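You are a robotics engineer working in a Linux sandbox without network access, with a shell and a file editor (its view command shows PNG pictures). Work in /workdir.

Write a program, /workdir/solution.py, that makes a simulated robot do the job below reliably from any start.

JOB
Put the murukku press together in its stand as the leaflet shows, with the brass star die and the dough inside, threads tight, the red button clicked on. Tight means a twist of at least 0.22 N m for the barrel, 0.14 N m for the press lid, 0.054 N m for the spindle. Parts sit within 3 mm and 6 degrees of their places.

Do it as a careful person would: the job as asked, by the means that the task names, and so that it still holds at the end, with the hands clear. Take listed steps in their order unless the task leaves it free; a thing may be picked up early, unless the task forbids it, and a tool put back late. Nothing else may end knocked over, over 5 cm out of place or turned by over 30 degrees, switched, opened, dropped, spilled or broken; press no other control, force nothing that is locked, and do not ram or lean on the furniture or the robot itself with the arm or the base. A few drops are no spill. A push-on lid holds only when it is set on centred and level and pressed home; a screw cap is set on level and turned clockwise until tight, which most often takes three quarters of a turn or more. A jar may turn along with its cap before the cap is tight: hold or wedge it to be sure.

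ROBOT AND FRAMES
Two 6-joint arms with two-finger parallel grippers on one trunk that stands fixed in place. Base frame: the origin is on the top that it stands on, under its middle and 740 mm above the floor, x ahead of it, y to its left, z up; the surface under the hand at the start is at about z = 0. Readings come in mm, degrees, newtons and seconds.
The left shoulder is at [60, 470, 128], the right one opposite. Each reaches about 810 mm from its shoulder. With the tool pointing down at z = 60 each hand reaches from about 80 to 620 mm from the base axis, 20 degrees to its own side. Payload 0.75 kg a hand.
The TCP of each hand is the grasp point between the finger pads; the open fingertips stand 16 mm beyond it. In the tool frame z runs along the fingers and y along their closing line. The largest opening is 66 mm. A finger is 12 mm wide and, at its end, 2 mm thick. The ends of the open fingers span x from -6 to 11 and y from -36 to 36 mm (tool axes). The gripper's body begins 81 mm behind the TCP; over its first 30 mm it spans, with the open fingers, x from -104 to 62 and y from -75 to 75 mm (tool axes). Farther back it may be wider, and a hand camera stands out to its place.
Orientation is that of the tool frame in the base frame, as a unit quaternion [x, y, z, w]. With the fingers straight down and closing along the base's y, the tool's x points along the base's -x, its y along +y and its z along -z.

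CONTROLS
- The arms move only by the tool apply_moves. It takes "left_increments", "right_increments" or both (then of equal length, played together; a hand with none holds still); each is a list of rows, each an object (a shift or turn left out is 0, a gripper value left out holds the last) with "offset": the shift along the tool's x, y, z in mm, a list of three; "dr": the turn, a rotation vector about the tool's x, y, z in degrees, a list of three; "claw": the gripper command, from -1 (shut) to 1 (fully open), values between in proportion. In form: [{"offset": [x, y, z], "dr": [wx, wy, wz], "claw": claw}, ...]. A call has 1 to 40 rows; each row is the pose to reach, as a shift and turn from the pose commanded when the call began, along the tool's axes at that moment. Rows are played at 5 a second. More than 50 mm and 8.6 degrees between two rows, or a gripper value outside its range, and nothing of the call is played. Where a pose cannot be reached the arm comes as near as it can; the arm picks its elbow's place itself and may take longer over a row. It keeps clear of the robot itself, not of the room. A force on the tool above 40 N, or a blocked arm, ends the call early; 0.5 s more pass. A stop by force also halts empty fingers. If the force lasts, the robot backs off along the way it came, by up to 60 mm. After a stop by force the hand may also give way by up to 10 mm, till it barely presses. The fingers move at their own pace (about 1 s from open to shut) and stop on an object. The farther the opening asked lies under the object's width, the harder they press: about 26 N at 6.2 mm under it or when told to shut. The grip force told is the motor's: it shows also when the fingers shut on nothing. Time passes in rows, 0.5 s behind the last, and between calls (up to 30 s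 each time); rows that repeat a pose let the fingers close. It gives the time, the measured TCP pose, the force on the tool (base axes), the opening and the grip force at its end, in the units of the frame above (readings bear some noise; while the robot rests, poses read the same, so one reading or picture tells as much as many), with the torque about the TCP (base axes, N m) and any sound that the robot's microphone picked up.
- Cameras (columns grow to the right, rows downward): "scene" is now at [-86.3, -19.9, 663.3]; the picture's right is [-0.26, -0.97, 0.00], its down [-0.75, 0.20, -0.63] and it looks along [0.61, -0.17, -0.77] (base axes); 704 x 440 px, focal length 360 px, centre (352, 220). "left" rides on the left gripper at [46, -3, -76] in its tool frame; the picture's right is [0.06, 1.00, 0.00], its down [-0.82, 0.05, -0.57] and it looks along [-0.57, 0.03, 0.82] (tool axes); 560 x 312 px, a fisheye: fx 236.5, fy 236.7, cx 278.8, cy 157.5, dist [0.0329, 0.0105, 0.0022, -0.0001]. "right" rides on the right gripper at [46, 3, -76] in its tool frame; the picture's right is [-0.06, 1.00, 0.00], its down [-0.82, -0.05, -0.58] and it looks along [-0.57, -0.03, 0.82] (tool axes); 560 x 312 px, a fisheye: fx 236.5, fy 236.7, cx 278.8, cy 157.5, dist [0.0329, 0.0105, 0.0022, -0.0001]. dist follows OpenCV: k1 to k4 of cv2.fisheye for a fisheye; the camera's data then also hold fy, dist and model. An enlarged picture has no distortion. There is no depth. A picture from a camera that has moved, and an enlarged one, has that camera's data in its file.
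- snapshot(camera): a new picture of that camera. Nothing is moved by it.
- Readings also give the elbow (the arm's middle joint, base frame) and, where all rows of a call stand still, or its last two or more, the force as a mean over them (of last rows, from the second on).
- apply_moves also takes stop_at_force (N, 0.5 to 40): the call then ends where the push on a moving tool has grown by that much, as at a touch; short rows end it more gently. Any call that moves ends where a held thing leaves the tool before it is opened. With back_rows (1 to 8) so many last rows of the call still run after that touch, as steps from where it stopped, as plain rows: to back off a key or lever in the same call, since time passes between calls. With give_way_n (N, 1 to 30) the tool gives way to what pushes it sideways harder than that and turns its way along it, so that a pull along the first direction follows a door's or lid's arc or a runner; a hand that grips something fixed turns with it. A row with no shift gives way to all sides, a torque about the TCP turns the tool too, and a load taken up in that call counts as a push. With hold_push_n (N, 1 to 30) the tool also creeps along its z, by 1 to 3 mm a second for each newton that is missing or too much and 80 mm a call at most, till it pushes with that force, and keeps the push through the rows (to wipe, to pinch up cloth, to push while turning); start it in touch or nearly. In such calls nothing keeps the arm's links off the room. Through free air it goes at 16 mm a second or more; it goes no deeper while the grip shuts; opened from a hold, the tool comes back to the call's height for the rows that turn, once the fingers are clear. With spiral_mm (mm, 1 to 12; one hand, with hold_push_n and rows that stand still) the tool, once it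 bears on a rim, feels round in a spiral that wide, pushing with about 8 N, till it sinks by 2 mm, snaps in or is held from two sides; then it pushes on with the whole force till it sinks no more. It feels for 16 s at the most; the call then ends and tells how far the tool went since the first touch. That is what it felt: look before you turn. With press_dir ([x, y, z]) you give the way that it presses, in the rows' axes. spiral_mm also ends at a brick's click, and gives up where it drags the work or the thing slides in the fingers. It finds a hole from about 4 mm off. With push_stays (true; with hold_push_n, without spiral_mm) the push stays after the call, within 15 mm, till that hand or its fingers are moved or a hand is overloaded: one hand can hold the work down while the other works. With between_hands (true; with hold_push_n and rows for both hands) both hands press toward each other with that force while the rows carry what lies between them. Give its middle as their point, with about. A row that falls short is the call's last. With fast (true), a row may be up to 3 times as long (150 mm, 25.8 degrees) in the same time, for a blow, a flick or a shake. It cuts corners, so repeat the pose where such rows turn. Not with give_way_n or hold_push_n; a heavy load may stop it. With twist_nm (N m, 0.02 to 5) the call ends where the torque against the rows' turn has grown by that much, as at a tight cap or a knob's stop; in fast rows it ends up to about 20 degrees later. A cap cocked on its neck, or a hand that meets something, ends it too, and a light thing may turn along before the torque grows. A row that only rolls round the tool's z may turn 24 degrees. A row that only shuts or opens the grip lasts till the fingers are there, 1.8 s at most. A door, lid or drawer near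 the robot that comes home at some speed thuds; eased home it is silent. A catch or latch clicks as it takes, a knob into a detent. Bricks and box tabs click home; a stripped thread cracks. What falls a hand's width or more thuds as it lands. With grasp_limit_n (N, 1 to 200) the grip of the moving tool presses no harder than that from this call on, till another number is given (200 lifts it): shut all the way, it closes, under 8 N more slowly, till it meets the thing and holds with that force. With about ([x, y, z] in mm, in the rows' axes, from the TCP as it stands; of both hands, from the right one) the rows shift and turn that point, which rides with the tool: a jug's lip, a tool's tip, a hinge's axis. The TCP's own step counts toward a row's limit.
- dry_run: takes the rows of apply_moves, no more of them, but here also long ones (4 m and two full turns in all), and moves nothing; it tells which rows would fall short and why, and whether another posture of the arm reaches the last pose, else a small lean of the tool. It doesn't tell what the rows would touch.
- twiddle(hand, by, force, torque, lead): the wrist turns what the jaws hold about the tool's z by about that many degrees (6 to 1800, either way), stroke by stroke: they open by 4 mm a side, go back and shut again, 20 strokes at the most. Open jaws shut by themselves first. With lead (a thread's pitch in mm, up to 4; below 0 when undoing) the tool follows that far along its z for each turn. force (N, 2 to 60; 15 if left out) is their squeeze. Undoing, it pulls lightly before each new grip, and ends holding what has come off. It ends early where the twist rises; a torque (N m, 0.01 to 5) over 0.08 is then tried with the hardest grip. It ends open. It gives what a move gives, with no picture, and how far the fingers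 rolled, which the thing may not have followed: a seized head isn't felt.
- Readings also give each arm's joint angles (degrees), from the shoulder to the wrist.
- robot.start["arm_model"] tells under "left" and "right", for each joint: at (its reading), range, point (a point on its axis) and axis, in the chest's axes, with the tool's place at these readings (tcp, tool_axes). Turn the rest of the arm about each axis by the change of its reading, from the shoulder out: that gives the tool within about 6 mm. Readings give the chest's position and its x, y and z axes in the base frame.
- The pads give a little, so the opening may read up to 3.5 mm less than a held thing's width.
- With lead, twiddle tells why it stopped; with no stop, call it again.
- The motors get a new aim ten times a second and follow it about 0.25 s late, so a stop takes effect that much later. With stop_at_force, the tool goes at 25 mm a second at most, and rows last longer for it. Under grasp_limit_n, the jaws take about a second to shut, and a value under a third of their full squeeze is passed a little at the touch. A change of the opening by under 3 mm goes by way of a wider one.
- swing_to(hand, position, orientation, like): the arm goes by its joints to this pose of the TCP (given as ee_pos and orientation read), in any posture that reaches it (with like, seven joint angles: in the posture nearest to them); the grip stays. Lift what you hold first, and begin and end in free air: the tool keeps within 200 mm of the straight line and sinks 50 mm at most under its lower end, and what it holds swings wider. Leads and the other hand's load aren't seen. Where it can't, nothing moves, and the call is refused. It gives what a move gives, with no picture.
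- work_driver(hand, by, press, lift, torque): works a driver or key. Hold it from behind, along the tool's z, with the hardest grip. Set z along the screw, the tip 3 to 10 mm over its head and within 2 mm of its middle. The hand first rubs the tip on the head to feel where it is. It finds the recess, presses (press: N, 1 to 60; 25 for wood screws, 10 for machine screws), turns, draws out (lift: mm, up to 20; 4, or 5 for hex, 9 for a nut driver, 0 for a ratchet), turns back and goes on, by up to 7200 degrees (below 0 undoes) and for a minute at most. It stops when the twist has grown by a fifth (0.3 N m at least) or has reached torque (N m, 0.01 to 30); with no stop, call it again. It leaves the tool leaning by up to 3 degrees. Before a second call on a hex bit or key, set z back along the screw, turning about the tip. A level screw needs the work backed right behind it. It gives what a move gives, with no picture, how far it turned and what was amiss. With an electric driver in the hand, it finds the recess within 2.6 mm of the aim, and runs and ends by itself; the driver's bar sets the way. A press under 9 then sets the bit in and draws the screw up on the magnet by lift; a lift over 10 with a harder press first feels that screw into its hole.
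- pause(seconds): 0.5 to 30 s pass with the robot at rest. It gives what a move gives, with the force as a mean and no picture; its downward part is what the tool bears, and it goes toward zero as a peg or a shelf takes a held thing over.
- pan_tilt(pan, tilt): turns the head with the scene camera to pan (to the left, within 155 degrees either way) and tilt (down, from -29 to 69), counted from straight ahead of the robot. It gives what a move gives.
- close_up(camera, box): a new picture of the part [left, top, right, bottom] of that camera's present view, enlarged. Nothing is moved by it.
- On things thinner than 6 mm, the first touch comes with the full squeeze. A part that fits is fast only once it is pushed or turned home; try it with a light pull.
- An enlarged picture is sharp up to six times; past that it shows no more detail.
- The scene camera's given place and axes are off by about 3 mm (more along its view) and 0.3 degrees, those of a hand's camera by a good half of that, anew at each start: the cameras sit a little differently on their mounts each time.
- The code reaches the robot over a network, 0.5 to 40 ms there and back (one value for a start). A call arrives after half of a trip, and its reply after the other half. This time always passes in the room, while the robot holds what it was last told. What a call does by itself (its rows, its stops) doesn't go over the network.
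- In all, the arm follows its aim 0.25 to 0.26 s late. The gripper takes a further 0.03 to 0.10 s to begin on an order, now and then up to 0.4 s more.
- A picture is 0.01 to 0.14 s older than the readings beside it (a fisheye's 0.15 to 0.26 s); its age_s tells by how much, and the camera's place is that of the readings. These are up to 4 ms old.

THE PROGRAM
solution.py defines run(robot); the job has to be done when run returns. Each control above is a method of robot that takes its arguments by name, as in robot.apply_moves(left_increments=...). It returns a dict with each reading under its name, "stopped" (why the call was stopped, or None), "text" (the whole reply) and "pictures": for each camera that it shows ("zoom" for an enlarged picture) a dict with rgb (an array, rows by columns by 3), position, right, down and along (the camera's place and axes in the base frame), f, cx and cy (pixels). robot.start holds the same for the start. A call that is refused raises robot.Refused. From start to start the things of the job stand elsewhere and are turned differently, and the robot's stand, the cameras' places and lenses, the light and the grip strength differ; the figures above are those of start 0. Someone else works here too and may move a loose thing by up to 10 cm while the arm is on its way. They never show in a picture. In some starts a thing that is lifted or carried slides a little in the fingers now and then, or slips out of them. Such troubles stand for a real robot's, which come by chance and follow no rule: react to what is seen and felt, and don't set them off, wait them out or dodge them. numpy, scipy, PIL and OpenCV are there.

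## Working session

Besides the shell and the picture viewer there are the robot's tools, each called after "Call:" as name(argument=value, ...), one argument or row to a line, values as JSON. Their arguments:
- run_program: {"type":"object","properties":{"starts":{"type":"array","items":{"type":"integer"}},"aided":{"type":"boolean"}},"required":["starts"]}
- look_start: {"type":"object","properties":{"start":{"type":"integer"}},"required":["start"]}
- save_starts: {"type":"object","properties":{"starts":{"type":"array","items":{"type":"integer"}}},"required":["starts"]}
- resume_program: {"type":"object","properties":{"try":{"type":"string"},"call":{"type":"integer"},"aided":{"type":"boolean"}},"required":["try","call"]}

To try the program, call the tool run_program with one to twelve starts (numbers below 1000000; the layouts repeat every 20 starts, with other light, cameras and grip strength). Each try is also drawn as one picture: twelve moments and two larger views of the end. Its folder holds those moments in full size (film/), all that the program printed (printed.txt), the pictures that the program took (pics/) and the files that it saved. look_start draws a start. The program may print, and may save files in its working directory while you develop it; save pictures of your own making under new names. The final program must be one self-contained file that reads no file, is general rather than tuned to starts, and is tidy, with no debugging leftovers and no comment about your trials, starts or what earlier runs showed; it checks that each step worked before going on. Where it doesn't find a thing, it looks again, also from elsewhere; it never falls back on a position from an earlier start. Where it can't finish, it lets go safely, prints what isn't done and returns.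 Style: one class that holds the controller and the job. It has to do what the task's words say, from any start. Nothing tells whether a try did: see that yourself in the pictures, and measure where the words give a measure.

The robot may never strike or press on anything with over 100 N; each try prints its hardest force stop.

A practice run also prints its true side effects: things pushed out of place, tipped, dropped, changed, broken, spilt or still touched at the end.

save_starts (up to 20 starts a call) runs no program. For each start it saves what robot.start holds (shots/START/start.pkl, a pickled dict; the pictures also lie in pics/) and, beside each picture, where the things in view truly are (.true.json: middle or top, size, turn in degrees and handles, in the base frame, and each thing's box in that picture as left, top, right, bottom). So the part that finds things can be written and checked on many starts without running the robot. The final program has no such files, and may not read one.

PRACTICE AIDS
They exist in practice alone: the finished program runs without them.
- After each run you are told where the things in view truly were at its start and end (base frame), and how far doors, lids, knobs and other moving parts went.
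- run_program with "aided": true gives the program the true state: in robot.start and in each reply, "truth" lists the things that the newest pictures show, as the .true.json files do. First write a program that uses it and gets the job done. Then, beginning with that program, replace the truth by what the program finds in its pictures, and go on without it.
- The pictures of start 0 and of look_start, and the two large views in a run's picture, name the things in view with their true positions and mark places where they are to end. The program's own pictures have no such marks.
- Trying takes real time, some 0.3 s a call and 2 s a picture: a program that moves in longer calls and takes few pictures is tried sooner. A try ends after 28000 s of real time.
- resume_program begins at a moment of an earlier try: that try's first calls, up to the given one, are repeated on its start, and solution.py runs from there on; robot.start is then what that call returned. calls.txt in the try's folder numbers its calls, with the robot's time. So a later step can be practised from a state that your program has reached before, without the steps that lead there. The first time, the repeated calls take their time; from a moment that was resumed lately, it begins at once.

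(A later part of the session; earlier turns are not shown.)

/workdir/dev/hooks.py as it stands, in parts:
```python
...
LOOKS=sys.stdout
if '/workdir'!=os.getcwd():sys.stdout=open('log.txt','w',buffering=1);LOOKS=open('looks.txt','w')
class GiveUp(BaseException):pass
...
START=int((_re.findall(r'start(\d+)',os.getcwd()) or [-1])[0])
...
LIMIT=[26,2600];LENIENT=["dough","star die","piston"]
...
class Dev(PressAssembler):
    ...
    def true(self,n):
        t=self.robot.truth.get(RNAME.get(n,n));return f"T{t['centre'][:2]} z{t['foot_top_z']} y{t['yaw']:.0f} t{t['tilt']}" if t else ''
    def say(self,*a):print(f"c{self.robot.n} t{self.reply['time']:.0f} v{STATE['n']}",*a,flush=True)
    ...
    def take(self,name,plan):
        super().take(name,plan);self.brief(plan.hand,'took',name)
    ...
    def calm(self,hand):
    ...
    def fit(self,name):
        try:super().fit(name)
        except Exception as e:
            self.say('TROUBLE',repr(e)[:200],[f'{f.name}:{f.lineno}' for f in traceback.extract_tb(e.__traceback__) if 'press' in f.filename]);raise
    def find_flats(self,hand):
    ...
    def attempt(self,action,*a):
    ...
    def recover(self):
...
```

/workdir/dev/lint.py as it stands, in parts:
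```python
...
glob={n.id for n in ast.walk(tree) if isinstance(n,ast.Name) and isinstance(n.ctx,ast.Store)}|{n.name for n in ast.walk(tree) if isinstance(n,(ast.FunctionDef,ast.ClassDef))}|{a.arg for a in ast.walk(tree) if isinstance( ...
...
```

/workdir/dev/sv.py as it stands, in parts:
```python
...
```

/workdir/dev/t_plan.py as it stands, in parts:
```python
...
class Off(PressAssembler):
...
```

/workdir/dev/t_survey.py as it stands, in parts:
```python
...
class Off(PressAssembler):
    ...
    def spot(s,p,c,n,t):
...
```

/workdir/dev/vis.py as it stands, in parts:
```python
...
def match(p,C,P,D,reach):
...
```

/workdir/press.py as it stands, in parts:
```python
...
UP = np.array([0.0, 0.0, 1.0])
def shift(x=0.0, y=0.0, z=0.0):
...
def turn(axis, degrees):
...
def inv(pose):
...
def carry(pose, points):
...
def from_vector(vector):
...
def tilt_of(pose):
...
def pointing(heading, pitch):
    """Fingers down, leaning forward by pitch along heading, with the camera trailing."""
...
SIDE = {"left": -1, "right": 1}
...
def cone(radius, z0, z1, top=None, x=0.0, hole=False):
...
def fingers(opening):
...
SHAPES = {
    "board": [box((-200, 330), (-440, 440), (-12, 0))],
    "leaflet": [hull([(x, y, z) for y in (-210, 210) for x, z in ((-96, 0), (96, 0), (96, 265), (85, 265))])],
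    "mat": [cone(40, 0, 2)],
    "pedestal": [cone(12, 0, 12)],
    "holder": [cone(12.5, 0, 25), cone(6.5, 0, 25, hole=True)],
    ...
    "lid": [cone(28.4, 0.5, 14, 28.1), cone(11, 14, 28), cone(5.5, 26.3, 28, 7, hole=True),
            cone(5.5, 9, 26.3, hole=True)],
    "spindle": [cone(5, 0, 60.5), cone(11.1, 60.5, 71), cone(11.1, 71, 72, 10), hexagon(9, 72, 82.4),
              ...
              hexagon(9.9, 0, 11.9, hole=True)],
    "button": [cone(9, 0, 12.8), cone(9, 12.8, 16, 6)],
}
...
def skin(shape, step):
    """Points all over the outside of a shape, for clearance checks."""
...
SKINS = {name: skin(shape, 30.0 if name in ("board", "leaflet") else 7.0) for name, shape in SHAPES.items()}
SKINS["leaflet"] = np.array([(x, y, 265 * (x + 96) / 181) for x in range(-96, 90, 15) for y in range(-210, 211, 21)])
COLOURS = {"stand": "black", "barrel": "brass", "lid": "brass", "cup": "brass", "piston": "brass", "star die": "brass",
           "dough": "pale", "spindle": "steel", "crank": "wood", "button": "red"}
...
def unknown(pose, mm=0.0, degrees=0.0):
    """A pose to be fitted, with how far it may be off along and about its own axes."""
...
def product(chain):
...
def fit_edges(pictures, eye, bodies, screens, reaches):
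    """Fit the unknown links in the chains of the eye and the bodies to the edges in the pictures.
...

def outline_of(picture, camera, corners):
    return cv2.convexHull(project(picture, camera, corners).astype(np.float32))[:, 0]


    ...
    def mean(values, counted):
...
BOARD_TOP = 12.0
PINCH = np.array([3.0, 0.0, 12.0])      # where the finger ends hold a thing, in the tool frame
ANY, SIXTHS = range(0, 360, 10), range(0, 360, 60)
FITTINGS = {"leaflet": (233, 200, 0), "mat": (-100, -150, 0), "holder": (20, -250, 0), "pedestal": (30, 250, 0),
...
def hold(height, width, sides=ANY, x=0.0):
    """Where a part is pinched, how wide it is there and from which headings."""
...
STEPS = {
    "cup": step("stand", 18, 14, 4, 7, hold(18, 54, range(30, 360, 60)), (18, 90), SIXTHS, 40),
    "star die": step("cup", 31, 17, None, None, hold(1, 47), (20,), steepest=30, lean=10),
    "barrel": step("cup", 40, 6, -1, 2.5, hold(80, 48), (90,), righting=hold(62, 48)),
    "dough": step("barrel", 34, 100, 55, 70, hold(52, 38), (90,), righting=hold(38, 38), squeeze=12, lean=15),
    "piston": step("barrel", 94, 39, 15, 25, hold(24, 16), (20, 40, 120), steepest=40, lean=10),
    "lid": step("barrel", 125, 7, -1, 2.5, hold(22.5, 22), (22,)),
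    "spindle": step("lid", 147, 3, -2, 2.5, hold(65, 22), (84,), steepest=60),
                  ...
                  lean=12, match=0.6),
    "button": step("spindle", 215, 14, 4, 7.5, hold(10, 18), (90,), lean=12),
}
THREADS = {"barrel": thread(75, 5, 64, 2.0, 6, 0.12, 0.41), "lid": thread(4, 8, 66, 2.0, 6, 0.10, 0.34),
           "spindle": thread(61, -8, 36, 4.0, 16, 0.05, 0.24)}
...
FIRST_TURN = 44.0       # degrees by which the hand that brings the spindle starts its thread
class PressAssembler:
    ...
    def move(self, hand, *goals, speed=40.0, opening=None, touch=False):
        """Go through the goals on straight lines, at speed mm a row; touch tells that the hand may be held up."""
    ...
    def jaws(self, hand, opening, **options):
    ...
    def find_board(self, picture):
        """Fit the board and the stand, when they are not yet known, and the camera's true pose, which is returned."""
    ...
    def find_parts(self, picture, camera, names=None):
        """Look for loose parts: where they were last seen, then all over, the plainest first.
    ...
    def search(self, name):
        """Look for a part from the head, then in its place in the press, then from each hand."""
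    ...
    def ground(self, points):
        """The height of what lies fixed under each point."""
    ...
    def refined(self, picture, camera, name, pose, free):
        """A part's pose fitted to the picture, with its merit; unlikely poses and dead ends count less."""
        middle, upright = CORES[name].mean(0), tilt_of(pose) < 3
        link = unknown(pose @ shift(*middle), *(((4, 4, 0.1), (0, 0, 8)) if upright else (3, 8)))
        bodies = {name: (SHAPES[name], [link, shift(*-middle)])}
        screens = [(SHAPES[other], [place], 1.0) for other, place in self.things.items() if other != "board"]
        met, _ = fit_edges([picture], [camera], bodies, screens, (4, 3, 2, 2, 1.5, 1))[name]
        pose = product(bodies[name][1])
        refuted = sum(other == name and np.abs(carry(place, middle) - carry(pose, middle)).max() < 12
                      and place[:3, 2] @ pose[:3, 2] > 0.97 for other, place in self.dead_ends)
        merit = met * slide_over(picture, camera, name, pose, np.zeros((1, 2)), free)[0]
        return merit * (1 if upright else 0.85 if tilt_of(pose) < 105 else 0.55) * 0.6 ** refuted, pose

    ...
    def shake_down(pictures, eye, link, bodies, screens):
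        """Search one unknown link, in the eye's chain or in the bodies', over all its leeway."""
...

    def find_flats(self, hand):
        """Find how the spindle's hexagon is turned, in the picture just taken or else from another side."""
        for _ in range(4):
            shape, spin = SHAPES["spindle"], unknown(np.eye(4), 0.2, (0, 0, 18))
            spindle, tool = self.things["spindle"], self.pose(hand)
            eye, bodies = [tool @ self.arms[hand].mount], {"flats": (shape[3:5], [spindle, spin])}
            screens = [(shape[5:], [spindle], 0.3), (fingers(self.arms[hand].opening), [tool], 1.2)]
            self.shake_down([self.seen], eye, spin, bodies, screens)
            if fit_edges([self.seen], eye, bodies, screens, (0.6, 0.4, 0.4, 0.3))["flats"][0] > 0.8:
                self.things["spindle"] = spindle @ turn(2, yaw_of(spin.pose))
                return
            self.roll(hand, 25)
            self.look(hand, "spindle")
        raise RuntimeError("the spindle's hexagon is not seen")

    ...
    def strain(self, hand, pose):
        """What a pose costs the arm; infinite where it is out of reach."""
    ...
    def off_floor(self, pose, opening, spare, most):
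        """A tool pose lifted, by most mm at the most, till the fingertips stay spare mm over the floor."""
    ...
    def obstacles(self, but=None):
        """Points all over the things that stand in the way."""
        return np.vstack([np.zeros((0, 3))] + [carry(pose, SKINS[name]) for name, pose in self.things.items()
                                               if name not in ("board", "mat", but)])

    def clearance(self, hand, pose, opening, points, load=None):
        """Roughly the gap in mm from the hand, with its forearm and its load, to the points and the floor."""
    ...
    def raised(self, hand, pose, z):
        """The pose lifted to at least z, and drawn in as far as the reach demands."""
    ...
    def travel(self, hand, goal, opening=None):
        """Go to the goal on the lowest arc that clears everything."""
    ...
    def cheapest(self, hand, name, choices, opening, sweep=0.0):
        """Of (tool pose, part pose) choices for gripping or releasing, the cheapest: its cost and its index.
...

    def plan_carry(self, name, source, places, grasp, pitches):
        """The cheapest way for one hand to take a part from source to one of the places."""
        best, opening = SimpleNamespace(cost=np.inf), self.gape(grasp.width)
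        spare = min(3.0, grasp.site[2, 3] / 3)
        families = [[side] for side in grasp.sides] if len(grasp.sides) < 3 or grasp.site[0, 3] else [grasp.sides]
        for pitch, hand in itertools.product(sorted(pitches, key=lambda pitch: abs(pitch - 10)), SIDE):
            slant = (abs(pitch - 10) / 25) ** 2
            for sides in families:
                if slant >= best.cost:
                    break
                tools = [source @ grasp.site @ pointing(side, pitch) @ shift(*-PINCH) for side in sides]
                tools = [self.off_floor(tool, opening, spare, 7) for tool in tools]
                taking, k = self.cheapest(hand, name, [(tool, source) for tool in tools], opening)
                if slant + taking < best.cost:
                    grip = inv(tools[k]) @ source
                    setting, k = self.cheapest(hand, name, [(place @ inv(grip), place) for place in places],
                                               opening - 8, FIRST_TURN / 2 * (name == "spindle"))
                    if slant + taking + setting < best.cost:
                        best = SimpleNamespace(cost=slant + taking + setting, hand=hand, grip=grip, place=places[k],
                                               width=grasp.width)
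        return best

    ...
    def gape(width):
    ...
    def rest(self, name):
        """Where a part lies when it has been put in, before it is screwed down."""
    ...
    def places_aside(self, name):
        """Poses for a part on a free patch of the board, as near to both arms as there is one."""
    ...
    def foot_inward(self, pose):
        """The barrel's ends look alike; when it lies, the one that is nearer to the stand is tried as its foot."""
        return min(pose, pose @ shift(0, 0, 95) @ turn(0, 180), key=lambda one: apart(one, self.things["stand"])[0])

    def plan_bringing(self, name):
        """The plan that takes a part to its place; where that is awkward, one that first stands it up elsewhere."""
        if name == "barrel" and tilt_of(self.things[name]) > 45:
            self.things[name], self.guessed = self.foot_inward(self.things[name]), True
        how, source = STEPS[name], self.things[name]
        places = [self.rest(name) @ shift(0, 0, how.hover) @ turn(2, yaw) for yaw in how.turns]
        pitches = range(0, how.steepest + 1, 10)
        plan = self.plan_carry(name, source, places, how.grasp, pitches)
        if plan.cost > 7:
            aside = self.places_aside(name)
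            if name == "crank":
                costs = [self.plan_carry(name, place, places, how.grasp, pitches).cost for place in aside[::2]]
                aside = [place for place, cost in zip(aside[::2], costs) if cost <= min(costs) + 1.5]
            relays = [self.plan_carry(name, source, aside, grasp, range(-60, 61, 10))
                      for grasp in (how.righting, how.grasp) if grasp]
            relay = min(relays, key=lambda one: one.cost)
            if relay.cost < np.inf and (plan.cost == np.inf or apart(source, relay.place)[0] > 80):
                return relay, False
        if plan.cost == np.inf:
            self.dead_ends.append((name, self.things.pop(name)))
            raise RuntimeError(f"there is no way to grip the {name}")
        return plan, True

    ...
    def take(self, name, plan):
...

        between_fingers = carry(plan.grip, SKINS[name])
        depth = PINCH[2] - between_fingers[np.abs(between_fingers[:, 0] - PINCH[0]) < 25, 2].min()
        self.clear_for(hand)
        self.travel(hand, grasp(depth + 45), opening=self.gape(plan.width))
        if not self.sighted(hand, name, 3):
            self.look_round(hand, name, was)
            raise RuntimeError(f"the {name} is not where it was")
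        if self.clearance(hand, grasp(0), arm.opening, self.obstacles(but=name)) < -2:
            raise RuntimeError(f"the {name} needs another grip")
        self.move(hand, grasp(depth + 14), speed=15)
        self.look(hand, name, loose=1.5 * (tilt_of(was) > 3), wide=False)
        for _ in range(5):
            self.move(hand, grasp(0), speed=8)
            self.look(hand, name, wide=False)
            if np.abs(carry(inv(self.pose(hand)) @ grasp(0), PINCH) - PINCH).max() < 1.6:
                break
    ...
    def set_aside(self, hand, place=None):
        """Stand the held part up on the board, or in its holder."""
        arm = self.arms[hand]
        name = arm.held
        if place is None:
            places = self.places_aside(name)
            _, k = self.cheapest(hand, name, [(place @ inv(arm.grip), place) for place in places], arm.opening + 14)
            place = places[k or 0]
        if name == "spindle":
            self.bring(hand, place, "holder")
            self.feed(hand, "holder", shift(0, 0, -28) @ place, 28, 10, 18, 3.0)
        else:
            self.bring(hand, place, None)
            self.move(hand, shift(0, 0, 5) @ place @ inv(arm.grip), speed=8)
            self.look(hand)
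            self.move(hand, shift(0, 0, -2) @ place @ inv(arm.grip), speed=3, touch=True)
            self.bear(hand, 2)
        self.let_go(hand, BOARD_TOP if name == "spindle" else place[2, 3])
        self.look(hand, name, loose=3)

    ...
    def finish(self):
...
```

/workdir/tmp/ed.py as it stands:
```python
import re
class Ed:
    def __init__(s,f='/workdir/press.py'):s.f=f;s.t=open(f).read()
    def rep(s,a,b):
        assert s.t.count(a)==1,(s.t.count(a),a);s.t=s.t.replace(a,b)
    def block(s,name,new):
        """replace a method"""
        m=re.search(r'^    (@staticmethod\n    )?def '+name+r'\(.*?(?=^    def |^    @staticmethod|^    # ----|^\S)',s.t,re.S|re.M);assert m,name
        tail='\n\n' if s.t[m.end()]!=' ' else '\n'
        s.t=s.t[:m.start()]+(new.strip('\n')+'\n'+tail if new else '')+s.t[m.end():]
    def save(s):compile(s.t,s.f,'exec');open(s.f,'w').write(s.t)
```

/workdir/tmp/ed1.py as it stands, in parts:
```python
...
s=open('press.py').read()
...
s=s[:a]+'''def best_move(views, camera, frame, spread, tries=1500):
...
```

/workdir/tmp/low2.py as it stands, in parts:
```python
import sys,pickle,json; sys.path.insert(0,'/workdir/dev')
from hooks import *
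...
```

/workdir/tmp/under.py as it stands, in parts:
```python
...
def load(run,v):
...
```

View /workdir/tmp/a.png

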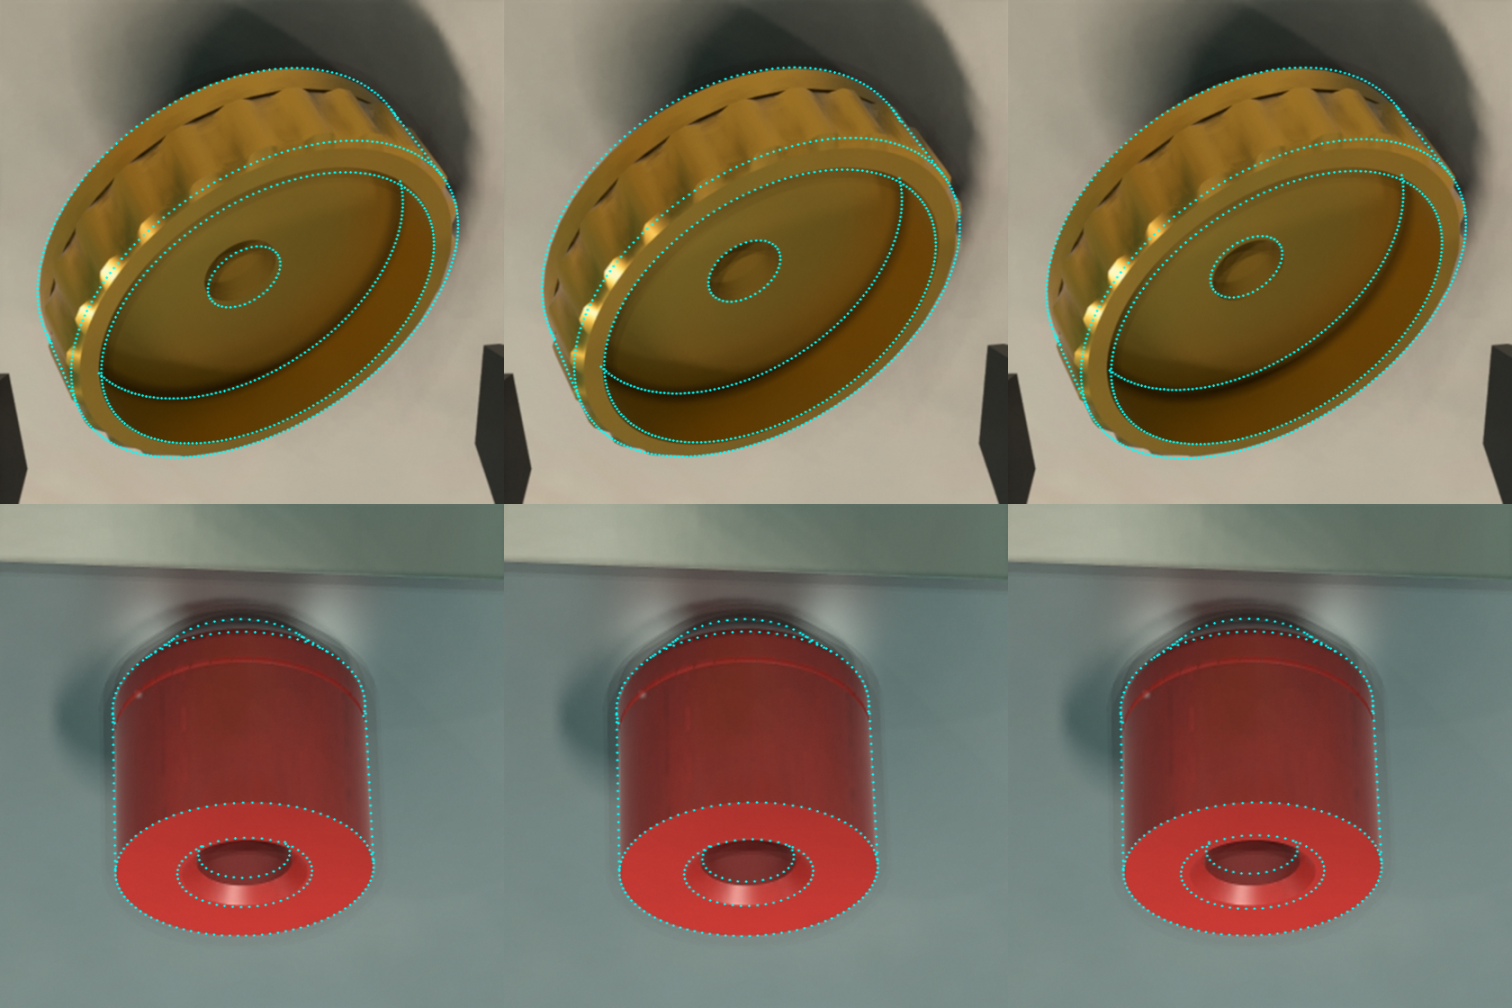

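```bash
cd /workdir && cat > tmp/e5.py <<'E'
import sys; sys.path.insert(0,'tmp')
from ed import Ed
e=Ed()
e.rep('''            cone(5.5, 9, 26.3, hole=True)],''','''            cone(5.5, 10, 26.3, hole=True), cone(24.5, 0.5, 10, hole=True)],''')
e.rep('''    "button": [cone(9, 0, 12.8), cone(9, 12.8, 16, 6)],''','''    "button": [cone(9, 0, 12.8), cone(9, 12.8, 16, 6), cone(4.5, 0, 1.1, 3.3, hole=True), cone(3.3, 1.1, 10, hole=True)],''')
e.rep('''COLOURS = {"stand"''','''TRUNK = skin([cone(45, z, z + 20) for z in range(0, 260, 40)], 12.0)
COLOURS = {"stand"''')
e.rep('''        return np.vstack([np.zeros((0, 3))] + [carry(pose, SKINS[name]) for name, pose in self.things.items()
                                               if name not in ("board", "mat", but)])''','''        return np.vstack([TRUNK] + [carry(pose, SKINS[name]) for name, pose in self.things.items()
                                    if name not in ("board", "mat", but)])''')
e.rep('''def outline_of(picture, camera, corners):''','''def end_over_end(name, pose):
    return pose @ shift(0, 0, SKINS[name][:, 2].max()) @ turn(0, 180)


def tipped(name, axis, degrees):
    """How a part lies over a place when it is tipped about a level axis and rests on its lowest point."""
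    lean = from_vector(np.r_[0, 0, 0, np.radians(degrees) * axis])
    body = carry(lean, SKINS[name])
    return shift(*-body[:, :2].mean(0), -body[:, 2].min()) @ lean if degrees else lean


def outline_of(picture, camera, corners):''')
e.rep('''hold(18, 54, range(30, 360, 60)), (18, 90), SIXTHS, 40),''','''hold(18, 54, FLATS), (18, 90, 180), SIXTHS, 40, hold(10, 54, FLATS)),''')
e.rep('''ANY, SIXTHS = range(0, 360, 10), range(0, 360, 60)''','''ANY, SIXTHS, FLATS = range(0, 360, 10), range(0, 360, 60), range(30, 360, 60)''')
e.rep('''(20, 40, 120), steepest=40, lean=10),''','''(20, 40, 120), ANY, 40, hold(5, 41), lean=10),''')
e.rep('''hold(22.5, 22), (22,)),''','''hold(22.5, 22), (22, 141, 180), righting=hold(7, 57)),''')
e.rep('''hold(10, 18), (90,), lean=12),''','''hold(10, 18), (90, 180), righting=hold(6, 18), lean=12),''')
e.rep('''0.85 if tilt_of(pose) < 105 else 0.55)''','''0.85 if tilt_of(pose) < 105 else 0.65)''')
e.block('plan_carry','''
    def plan_carry(self, name, source, places, grasp, pitches, tip=0):
        """The cheapest way for one hand to take a part from source to one of the places, tipped there by tip degrees."""
        best, opening = SimpleNamespace(cost=np.inf), self.gape(grasp.width)
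        spare = min(3.0, grasp.site[2, 3] / 3)
        families = [[side] for side in grasp.sides] if len(grasp.sides) < 3 or grasp.site[0, 3] else [grasp.sides]
        for pitch, hand in itertools.product(sorted(pitches, key=lambda pitch: abs(pitch - 10)), SIDE):
            slant = (abs(pitch - 10) / 25) ** 2
            for sides in families:
                if slant >= best.cost:
                    break
                tools = [source @ grasp.site @ pointing(side, pitch) @ shift(*-PINCH) for side in sides]
                tools = [self.off_floor(tool, opening, spare, 7) for tool in tools if tilt_of(tool) > 100]
                taking, k = self.cheapest(hand, name, [(tool, source) for tool in tools], opening)
                if slant + taking < best.cost:
                    grip = inv(tools[k]) @ source
                    ends = np.array(places) @ tipped(name, grip[1, :3], np.sign(pitch) * tip)
                    setting, k = self.cheapest(hand, name, [(end @ inv(grip), end) for end in ends],
                                               opening - 8, FIRST_TURN / 2 * (name == "spindle"))
                    if slant + taking + setting < best.cost:
                        best = SimpleNamespace(cost=slant + taking + setting, hand=hand, grip=grip, place=ends[k],
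                                               width=grasp.width)
        return best
''')
e.rep('''min(pose, pose @ shift(0, 0, 95) @ turn(0, 180), key=''','''min(pose, end_over_end("barrel", pose), key=''')
e.rep('''            relays = [self.plan_carry(name, source, aside, grasp, range(-60, 61, 10))
                      for grasp in (how.righting, how.grasp) if grasp]
            relay = min(relays, key=lambda one: one.cost)
''','''            relay = self.plan_relay(name, aside)
''')
e.rep('''    def plan_bringing(self, name):''','''    def plan_relay(self, name, places):
        """The plan that stands a part up at one of the places.

        One that is upside down is let go as near to upright as the hand allows, and falls onto its foot or its side.
        """
        how, source = STEPS[name], self.things[name]
        for tip in (0, 30, 45, 60, 75, 90) if tilt_of(source) > 105 else (0,):
            pitches = range(-60 - tip, 61 + tip, 10)
            relays = [self.plan_carry(name, source, places, grasp, pitches, tip)
                      for grasp in (how.righting, how.grasp) if grasp]
            relay = min(relays, key=lambda one: one.cost)
            if relay.cost < np.inf:
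                break
        return relay

    def plan_bringing(self, name):''')
e.rep('''    def find_flats(self, hand):''','''    def reversed_end(self, hand, name):
        """Whether the picture just taken shows a part clearly better when it is turned end over end, as is noted then."""
        eye, fits = [self.pose(hand) @ self.arms[hand].mount], []
        screens = [(fingers(self.arms[hand].opening), [self.pose(hand)], 1.2)]
        for pose in (self.things[name], end_over_end(name, self.things[name])):
            link = unknown(pose, 2, 2)
            body = {name: (SHAPES[name], [link])}
            self.shake_down([self.seen], eye, link, body, screens)
            fits.append((fit_edges([self.seen], eye, body, screens, (1.5, 1, 0.6, 0.6))[name][0], link.pose))
        if fits[1][0] > fits[0][0] + 0.06:
            self.things[name] = fits[1][1]
        return self.things[name] is fits[1][1]

    def find_flats(self, hand):''')
e.rep('''        if self.clearance(hand, grasp(0), arm.opening''','''        if name == "button" and self.reversed_end(hand, name):
            raise RuntimeError("the button lies the other way round")
        if self.clearance(hand, grasp(0), arm.opening''')
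e.rep('''        """Stand the held part up on the board, or in its holder."""''','''        """Stand the held part up on the board or in its holder; one that is held by its foot is put back."""''')
e.rep('''        if place is None:
            places = self.places_aside(name)''','''        if place is None and tilt_of(arm.grip) < 105 and name != "spindle":
            place = self.taken_from[name]
        elif place is None:
            places = self.places_aside(name)''')
e.save()
E
python tmp/e5.py && python dev/lint.py
cat > dev/t_flip.py <<'E'
"""plans for righting upside-down parts"""
from t_plan import *
rng=np.random.default_rng(int(sys.argv[1]));LIM={'cup':66,'lid':67,'piston':66,'button':48}
for n in sys.argv[2:]:
  for tilt in [t for t in STEPS[n].toppled if abs(t)>105]:
    for k in range(4):
        t0=time.process_time();T=pickle.load(open('/workdir/tmp/things9.pkl','rb'));s=Off(T);out=f'{n} {tilt}:'
        for m in STEPS:
            if m==n:break
            T[m]=s.rest(m)@shift(0,0,-THREADS[m].travel if m in THREADS else 0);s.built.append(m)
        del T[n];pts=s.obstacles()
        while True:
            P=shift(rng.uniform(150,500),rng.uniform(-300,350),0)@turn(2,rng.uniform(0,360))@turn(0,tilt);B=carry(P,SKINS[n])
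            if np.linalg.norm(pts[:,None,:2]-B[::5,:2],axis=2).min()>15:break
        P[2,3]+=(s.ground(B)-B[:,2]).max();T[n]=P;out+=f' |{P[0,3]:.0f},{P[1,3]:.0f},{P[2,3]:.0f}'
        for j in range(4):
            try:plan,direct=s.plan_bringing(n)
            except RuntimeError as e:out+=' FAIL';break
            tl=tilt_of(plan.place);out+=f' [{plan.hand[0]}{plan.cost:.1f} p{180-tilt_of(plan.grip):.0f} w{plan.width} take{180-tilt_of(T[n]@inv(plan.grip)):.0f} set{180-tilt_of(plan.place@inv(plan.grip)):.0f} tip{tl:.0f}]'
            if direct:break
            P=plan.place
            if tl>1:
                yaw=np.degrees(np.arctan2(P[1,2],P[0,2]));Q=shift(*P[:2,3],0)@turn(2,yaw+90)@turn(0,0 if tl<LIM[n] else 120 if n=='piston' else 90)@turn(2,30);B=carry(Q,SKINS[n]);Q[2,3]+=(s.ground(B)-B[:,2]).max();P=Q
            T[n]=P
        print(out,f'{time.process_time()-t0:.0f}s',flush=True)
E
(timeout 560 python dev/t_flip.py 1 cup piston > tmp/p0.txt 2>&1 &  timeout 560 python dev/t_flip.py 2 lid button > tmp/p1.txt 2>&1; wait); cat tmp/p0.txt tmp/p1.txt
```

```text
long 196
long 1161
long 1293
cup 180: |329,318,36 [l32.0 p135 w54 take45 set60 tip75] [l8.5 p40 w54 take56 set40 tip0] 11s
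cup 180: |160,190,24 [l33.1 p135 w54 take45 set60 tip75] [l8.5 p40 w54 take56 set40 tip0] 13s
cup 180: |265,212,36 [l31.2 p135 w54 take45 set60 tip75] [l8.5 p40 w54 take56 set40 tip0] 11s
cup 180: |309,-213,36 [r32.0 p135 w54 take45 set60 tip75] [l9.1 p40 w54 take56 set40 tip0] 12s
piston 120: |221,-129,35 [r10.8 p70 w41 take50 set40 tip30] [l2.6 p10 w16 take10 set10 tip0] 14s
piston 120: |487,171,35 [l11.9 p80 w41 take41 set50 tip30] [l2.5 p10 w16 take10 set10 tip0] 13s
piston 120: |331,-225,35 [r11.0 p80 w41 take41 set50 tip30] [l2.5 p10 w16 take10 set10 tip0] 15s
piston 120: |164,44,22 [l13.4 p80 w41 take41 set50 tip30] [l2.5 p10 w16 take10 set10 tip0] 12s
lid 141: |242,-106,41 [r18.5 p90 w57 take52 set60 tip30] [l3.1 p10 w22 take10 set10 tip0] 10s
lid 141: |182,90,35 [l21.4 p80 w57 take62 set50 tip30] [l3.1 p10 w22 take10 set10 tip0] 9s
lid 141: |216,-264,41 [r21.6 p80 w57 take62 set50 tip30] [l3.1 p10 w22 take10 set10 tip0] 8s
lid 141: |372,329,41 [l24.8 p80 w57 take63 set50 tip30] [l3.1 p10 w22 take10 set10 tip0] 7s
lid 180: |287,-178,40 [r32.8 p110 w57 take70 set50 tip60] [l3.1 p10 w22 take10 set10 tip0] 14s
lid 180: |329,279,40 [l31.7 p135 w57 take45 set60 tip75] [l6.1 p40 w22 take53 set40 tip0] 23s
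lid 180: |261,301,40 [l31.4 p110 w57 take70 set50 tip60] [l3.1 p10 w22 take10 set10 tip0] 18s
lid 180: |393,-230,40 [r31.6 p135 w57 take45 set60 tip75] [l8.0 p40 w22 take66 set40 tip0] 27s
button 180: |221,275,28 [l30.6 p135 w18 take45 set60 tip75] [r6.4 p50 w18 take44 set50 tip0] 25s
button 180: |303,280,28 [l31.5 p135 w18 take45 set60 tip75] [r6.4 p50 w18 take44 set50 tip0] 17s
button 180: |269,40,28 [l30.9 p135 w18 take45 set60 tip75] [r6.4 p50 w18 take44 set50 tip0] 16s
button 180: |185,-275,16 [r32.9 p135 w18 take45 set60 tip75] [l7.8 p50 w18 take44 set50 tip0] 33s
```

```bash
cd /workdir && cat > tmp/e6.py <<'E'
import sys; sys.path.insert(0,'tmp')
from ed import Ed
e=Ed()
e.rep(''' cone(4.5, 0, 1.1, 3.3, hole=True), cone(3.3, 1.1, 10, hole=True)],''',''' cone(4.5, 0, 1.1, 3.3, hole=True),
               cone(3.3, 1.1, 10, hole=True)],''')
e.rep('''"""Whether the picture just taken shows a part clearly better when it is turned end over end, as is noted then."""''','''"""Turn a part's known pose end over end if the last picture clearly fits that better; tells whether."""''')
e.rep('''"""The cheapest way for one hand to take a part from source to one of the places, tipped there by tip degrees."""''','''"""The cheapest way for one hand to take a part from source to one of the places, tipped by tip degrees."""''')
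e.rep(''' < 105 and name != "spindle":''',''' < 105:''')
e.save()
E
python tmp/e6.py; python dev/lint.py
cat > tmp/rev.py <<'E'
import sys;sys.path.insert(0,'dev')
from hooks import *
import glob,re
class Off(PressAssembler):
    def __init__(s):s.things={};s.dead_ends=[];s.built=['stand']
    def pose(s,h):return s.tool
res=[]
_f=press.fit_edges
def spy(*a):
    r=_f(*a);res.append(round(float(list(r.values())[0][0]),2));return r
press.fit_edges=spy
for f in sorted(glob.glob('runs/02[5-8]_*/looks.txt'))[int(sys.argv[1])::2]:
    prev=''
    for l in open(f):
        m=re.match(r'v(\d+) c\d+ (.) button dH.* button:([\d.]+)/(\d+).* z\[([-\d.]+).*?t(\d+) calm',l)
        if m and 'held' not in l and float(m.group(5))<100 and ' button dH' not in prev:
            pics,eye,poses,screens=pickle.load(open(f.replace('looks.txt',f'v{int(m.group(1)):03d}.pkl'),'rb'))
            s=Off();s.tool=screens[1][1];s.arms={'h':SimpleNamespace(mount=inv(s.tool)@eye,opening=40)};s.seen=pics[-1];s.things['button']=poses['button'];res.clear()
            print(f[5:17],m.group(1),'true tilt',m.group(6),'look',m.group(3),s.reversed_end('h','button'),res,flush=True)
        prev=l
E
(python tmp/rev.py 0 > tmp/p0.txt 2>&1 & python tmp/rev.py 1 > tmp/p1.txt 2>&1; wait); cat tmp/p0.txt tmp/p1.txt
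```

```text
025_start38/ 142 true tilt 0 look 1.00 False [1.0, 1.0]
025_start44/ 129 true tilt 0 look 0.99 False [1.0, 0.74]
025_start48/ 150 true tilt 0 look 0.96 False [1.0, 0.78]
025_start52/ 139 true tilt 0 look 0.99 False [1.0, 0.76]
025_start54/ 131 true tilt 0 look 0.99 False [1.0, 0.81]
025_start80/ 138 true tilt 0 look 0.97 False [1.0, 0.82]
027_start112 110 true tilt 0 look 0.99 False [1.0, 0.75]
027_start114 118 true tilt 0 look 0.98 False [1.0, 0.8]
027_start116 108 true tilt 0 look 0.97 False [1.0, 0.82]
027_start118 114 true tilt 0 look 0.99 False [1.0, 0.79]
027_start120 118 true tilt 0 look 0.99 False [1.0, 0.82]
027_start122 113 true tilt 0 look 0.99 False [1.0, 0.75]
028_start206 126 true tilt 0 look 0.94 False [0.98, 0.78]
028_start208 136 true tilt 0 look 0.95 False [1.0, 0.76]
028_start210 128 true tilt 0 look 0.98 False [1.0, 0.8]
025_start42/ 144 true tilt 0 look 0.97 False [1.0, 0.74]
025_start46/ 128 true tilt 0 look 0.99 False [1.0, 0.83]
025_start49/ 130 true tilt 0 look 0.98 False [1.0, 0.81]
025_start53/ 130 true tilt 0 look 0.98 False [1.0, 0.79]
025_start60/ 130 true tilt 0 look 0.98 False [1.0, 0.84]
027_start111 113 true tilt 0 look 0.99 False [1.0, 0.79]
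027_start113 105 true tilt 0 look 0.98 False [1.0, 0.82]
027_start115 117 true tilt 0 look 1.00 False [1.0, 0.77]
027_start117 109 true tilt 0 look 1.00 False [1.0, 0.78]
027_start119 115 true tilt 0 look 0.99 False [1.0, 0.82]
027_start121 101 true tilt 0 look 0.98 False [1.0, 0.73]
028_start201 122 true tilt 0 look 0.99 False [1.0, 0.74]
028_start203 118 true tilt 0 look 0.98 False [0.98, 0.7]
028_start203 167 true tilt 180 look 0.80 True [0.79, 1.0]
028_start203 207 true tilt 180 look 0.86 True [0.87, 1.0]
028_start203 247 true tilt 180 look 0.87 True [0.87, 1.0]
028_start203 286 true tilt 180 look 0.87 True [0.88, 1.0]
028_start203 327 true tilt 180 look 0.87 True [0.88, 1.0]
028_start203 370 true tilt 180 look 0.88 True [0.88, 1.0]
028_start203 410 true tilt 180 look 0.88 True [0.88, 1.0]
028_start205 126 true tilt 0 look 0.98 False [1.0, 0.83]
028_start209 125 true tilt 0 look 0.98 False [1.0, 0.83]
028_start213 131 true tilt 0 look 0.99 False [1.0, 0.85]
```

```bash
cd /workdir && cat > tmp/flipfind.py <<'E'
import sys;sys.path.insert(0,'dev')
from t_survey import *
for run,v,name in (('028_start204',7,'cup'),('028_start207',8,'cup'),('028_start207',12,'cup'),('028_start214',63,'lid'),('028_start203',121,'button')):
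    s=Off();p=pickle.load(open(f'runs/{run}/v001s.pkl','rb'));cam=s.find_board(p);s.find_parts(p,cam)
    for m in STEPS:
        if m==name:break
        s.things[m]=s.rest(m)@shift(0,0,-THREADS[m].travel if m in THREADS else 0);s.built.append(m)
    p=pickle.load(open(f'runs/{run}/v{v:03d}s.pkl','rb'));cam=s.find_board(p);del s.things[name]
    free=None
    for t in (0,*STEPS[name].toppled):
        m,P=s.spot(p,cam,name,[t]);print(run,v,name,t,'%.2f'%m,fmt(P) if P is not None else None,flush=True)
E
timeout 570 python tmp/flipfind.py
```

```text
028_start204 7 cup 0 0.63 [357.8 198.9 12.0] tilt -0.0,-0.0 yaw 22
028_start204 7 cup 18 0.30 [352.6 195.4 21.1] tilt -13.8,3.2 yaw -100
028_start204 7 cup 90 0.33 [338.5 189.5 37.4] tilt 49.8,28.1 yaw 154
028_start204 7 cup 180 0.75 [358.0 198.8 35.6] tilt -1.3,0.5 yaw -179
028_start207 8 cup 0 0.48 [267.7 43.2 12.0] tilt 0.0,0.0 yaw 11
028_start207 8 cup 18 0.28 [266.0 47.6 16.6] tilt 4.2,-15.8 yaw 17
028_start207 8 cup 90 0.14 [255.5 45.0 36.0] tilt 38.0,-42.4 yaw 81
028_start207 8 cup 180 0.50 [267.3 43.3 37.7] tilt -1.3,-0.1 yaw -119
028_start207 12 cup 0 0.47 [283.4 92.4 12.0] tilt -0.0,0.0 yaw 5
028_start207 12 cup 18 0.39 [283.8 90.0 15.0] tilt -8.9,6.3 yaw -118
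028_start207 12 cup 90 0.15 [283.7 86.7 45.1] tilt -56.3,10.8 yaw -100
028_start207 12 cup 180 0.59 [283.6 92.2 36.1] tilt -1.7,1.2 yaw 105
028_start214 63 lid 0 0.33 [494.3 -127.8 11.5] tilt -0.0,-0.0 yaw -0
028_start214 63 lid 22 0.40 [486.8 -125.6 26.8] tilt -23.2,-6.0 yaw -76
028_start214 63 lid 141 0.76 [477.2 -122.3 42.4] tilt 25.1,-25.5 yaw 50
028_start214 63 lid 180 0.40 [480.1 -125.2 42.8] tilt 2.9,-2.1 yaw 103
028_start203 121 button 0 1.11 [372.5 -390.9 0.0] tilt -0.0,0.0 yaw -2
028_start203 121 button 90 0.76 [375.1 -393.3 9.0] tilt -42.4,38.4 yaw -127
028_start203 121 button 180 0.75 [370.8 -389.4 15.3] tilt -1.0,1.1 yaw 82
```

```bash
cd /workdir && cp press.py dev/press_v9.py && cat > dev/sol_flip.py <<'E'
import sys; sys.path.insert(0,'/workdir/dev')
from hooks import *
import hooks
class Flip(Dev):
    def flip(self,name):
        how,source=STEPS[name],self.things[name];spot=source[:3,3]*[1,1,0]+(BOARD_TOP+{'button':45}.get(name,65))*UP
        if name=='button':spot=self.places_aside(name)[0][:3,3]+42*UP
        grasp={'cup':hold(16,54,[30]),'lid':hold(22,22,range(0,360,30)),'piston':hold(24,16,range(0,360,30)),'button':hold(10,18,range(0,360,30))}[name]
        best=None
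        for h in SIDE:
          for side in (FLATS if name=='cup' else range(0,360,30)):
            for pitch in (60,50):
                tool=self.off_floor(source@grasp.site@pointing(side,pitch)@shift(*-PINCH),self.gape(grasp.width),3,7)
                c,k=self.cheapest(h,name,[(tool,source)],self.gape(grasp.width))
                if c==np.inf:continue
                grip=inv(tool)@source
                for heading in range(0,360,20):
                    end=pointing(heading,-88);end=shift(*spot+[0,0,45]-carry(end,PINCH))@end
                    cc=c+self.strain(h,end)+(60-pitch)/3
                    if cc<np.inf and (best is None or cc<best[0]) and self.clearance(h,end,66,self.obstacles(but=name))>5:best=cc,h,grip,end
        if best is None:return False
        _,h,grip,end=best;self.take(name,SimpleNamespace(hand=h,grip=grip,width=grasp.width));self.travel(h,end);self.calm(h)
        self.arms[h].held=None;self.jaws(h,66);self.robot.pause(seconds=2);self.move(h,self.raised(h,shift(0,0,60)@self.pose(h),0))
        return True
    def right(self,name):
        try:
            if name not in self.things:self.search(name);self.say('FOUND',name,round(tilt_of(self.things[name])),self.true(name))
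            for _ in range(3):
                plan,direct=self.plan_bringing(name)
                if direct and tilt_of(self.things[name])<5 and name!='button':return
                self.take(name,plan)
                if direct:self.set_aside(plan.hand);return
                self.say('tip',round(tilt_of(plan.place)));self.set_aside(plan.hand,plan.place)
            raise RuntimeError('loops')
        except Exception as e:
            self.say('TROUBLE',repr(e)[:200],[f'{f.name}:{f.lineno}' for f in traceback.extract_tb(e.__traceback__) if 'press' in f.filename],self.true(name));raise
    def run(self):
        self.attempt(self.prepare)
        for name in [('cup','piston','lid','button')[(START+k)%4] for k in range(3)]:
            self.troubles=0;hooks.LIMIT[:]=[7,2600]
            try:ok=self.flip(name)
            except RuntimeError as e:self.say('flip failed',e);self.recover();ok=name in self.taken_from
            if not ok:self.say('NOFLIP',name);continue
            ok=self.attempt(self.right,name);self.troubles=0;self.recover();self.say('RESULT',name,ok,self.true(name))
        self.finish();self.say('END')
def run(robot):
    Flip(robot).run()
E
(timeout 570 python dev/t_all.py 0 2 0 1 2 3 7 11 13 14 18 > tmp/all0.txt 2>&1 & timeout 570 python dev/t_all.py 1 2 0 1 2 3 7 11 13 14 18 > tmp/all1.txt 2>&1; wait); cat tmp/all0.txt tmp/all1.txt
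```

```text
old0 L0 |crank 0.46 e6 t93/87 14s
old2 L2 |cup 0.54 e0 t0/0 |piston 0.91 e1 t31/31 29s
old7 L7 |BAD button 0.77 e1 t0/11 13s
old13 L13 |piston 0.83 e6 t40/40 8s
old18 L18 |lid 0.92 e1 t24/25 7s
22_0 L0 |crank 0.46 e8 t93/87 15s
22_11 L11 |barrel 0.45 e1 t91/90 8s
22_18 L18 |lid 0.94 e1 t24/25 8s
23_20 L0 |star die 0.46 e1 t0/0 |crank 0.33 e8 t90/87 14s
23_23 L3 |cup 0.92 e1 t0/4 8s
23_31 L11 |barrel 0.45 e2 t90/90 7s
23_34 L14 |piston 0.82 e4 t42/42 |crank 0.49 e3 t0/0 13s
24_51 L11 |barrel 0.50 e3 t91/90 8s
25_42 L2 |piston 0.90 e1 t31/31 11s
25_54 L14 |piston 0.87 e7 t43/42 11s
25_80 L0 |crank 0.45 e5 t87/87 17s
27_113 L13 |piston 0.92 e4 t40/40 |lid 0.49 e1 t0/0 17s
27_118 L18 |lid 0.93 e1 t24/25 9s
27_121 L1 |cup 0.73 e1 t18/18 15s
28_201 L1 |cup 0.69 e1 t18/18 17s
28_203 L3 |cup 0.99 e1 t0/4 8s
28_213 L13 |piston 0.84 e6 t40/40 13s
old1 L1 |cup 0.75 e1 t18/18 13s
old3 L3 |cup 0.93 e1 t0/4 |piston 0.60 e1 t0/0 9s
old11 L11 |barrel 0.47 e2 t91/90 8s
old14 L14 |piston 0.82 e6 t42/42 |crank 0.49 e1 t0/0 12s
21_13 L13 |piston 0.85 e4 t39/40 10s
22_1 L1 |cup 0.75 e1 t18/18 12s
22_14 L14 |piston 0.77 e6 t42/42 |crank 0.52 e1 t0/0 10s
22_2 L2 |cup 0.52 e0 t0/0 |piston 0.93 e1 t30/31 30s
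23_21 L1 |cup 0.74 e2 t18/18 14s
23_27 L7 |BAD button 0.76 e1 t0/11 14s
23_33 L13 |piston 0.82 e7 t39/40 9s
24_40 L0 |crank 0.41 e6 t92/87 22s
25_38 L18 |lid 0.94 e1 t25/25 10s
25_53 L13 |piston 0.77 e7 t39/40 11s
25_60 L0 |crank 0.32 e6 t91/87 16s
27_111 L11 |barrel 0.42 e2 t91/90 8s
27_114 L14 |piston 0.90 e5 t42/42 |crank 0.55 e3 t0/0 14s
27_120 L0 |star die 0.46 e1 t0/0 |crank 0.49 e7 t85/87 15s
27_122 L2 |piston 0.90 e2 t29/31 24s
28_202 L2 |piston 0.88 e2 t28/31 13s
28_207 L7 |BAD button 0.84 e1 t0/11 9s
28_214 L14 |piston 0.86 e5 t43/42 |crank 0.49 e2 t0/0 9s
```

```bash
cd /workdir && cp dev/sol_flip.py solution.py
```

```text
(no output)
```

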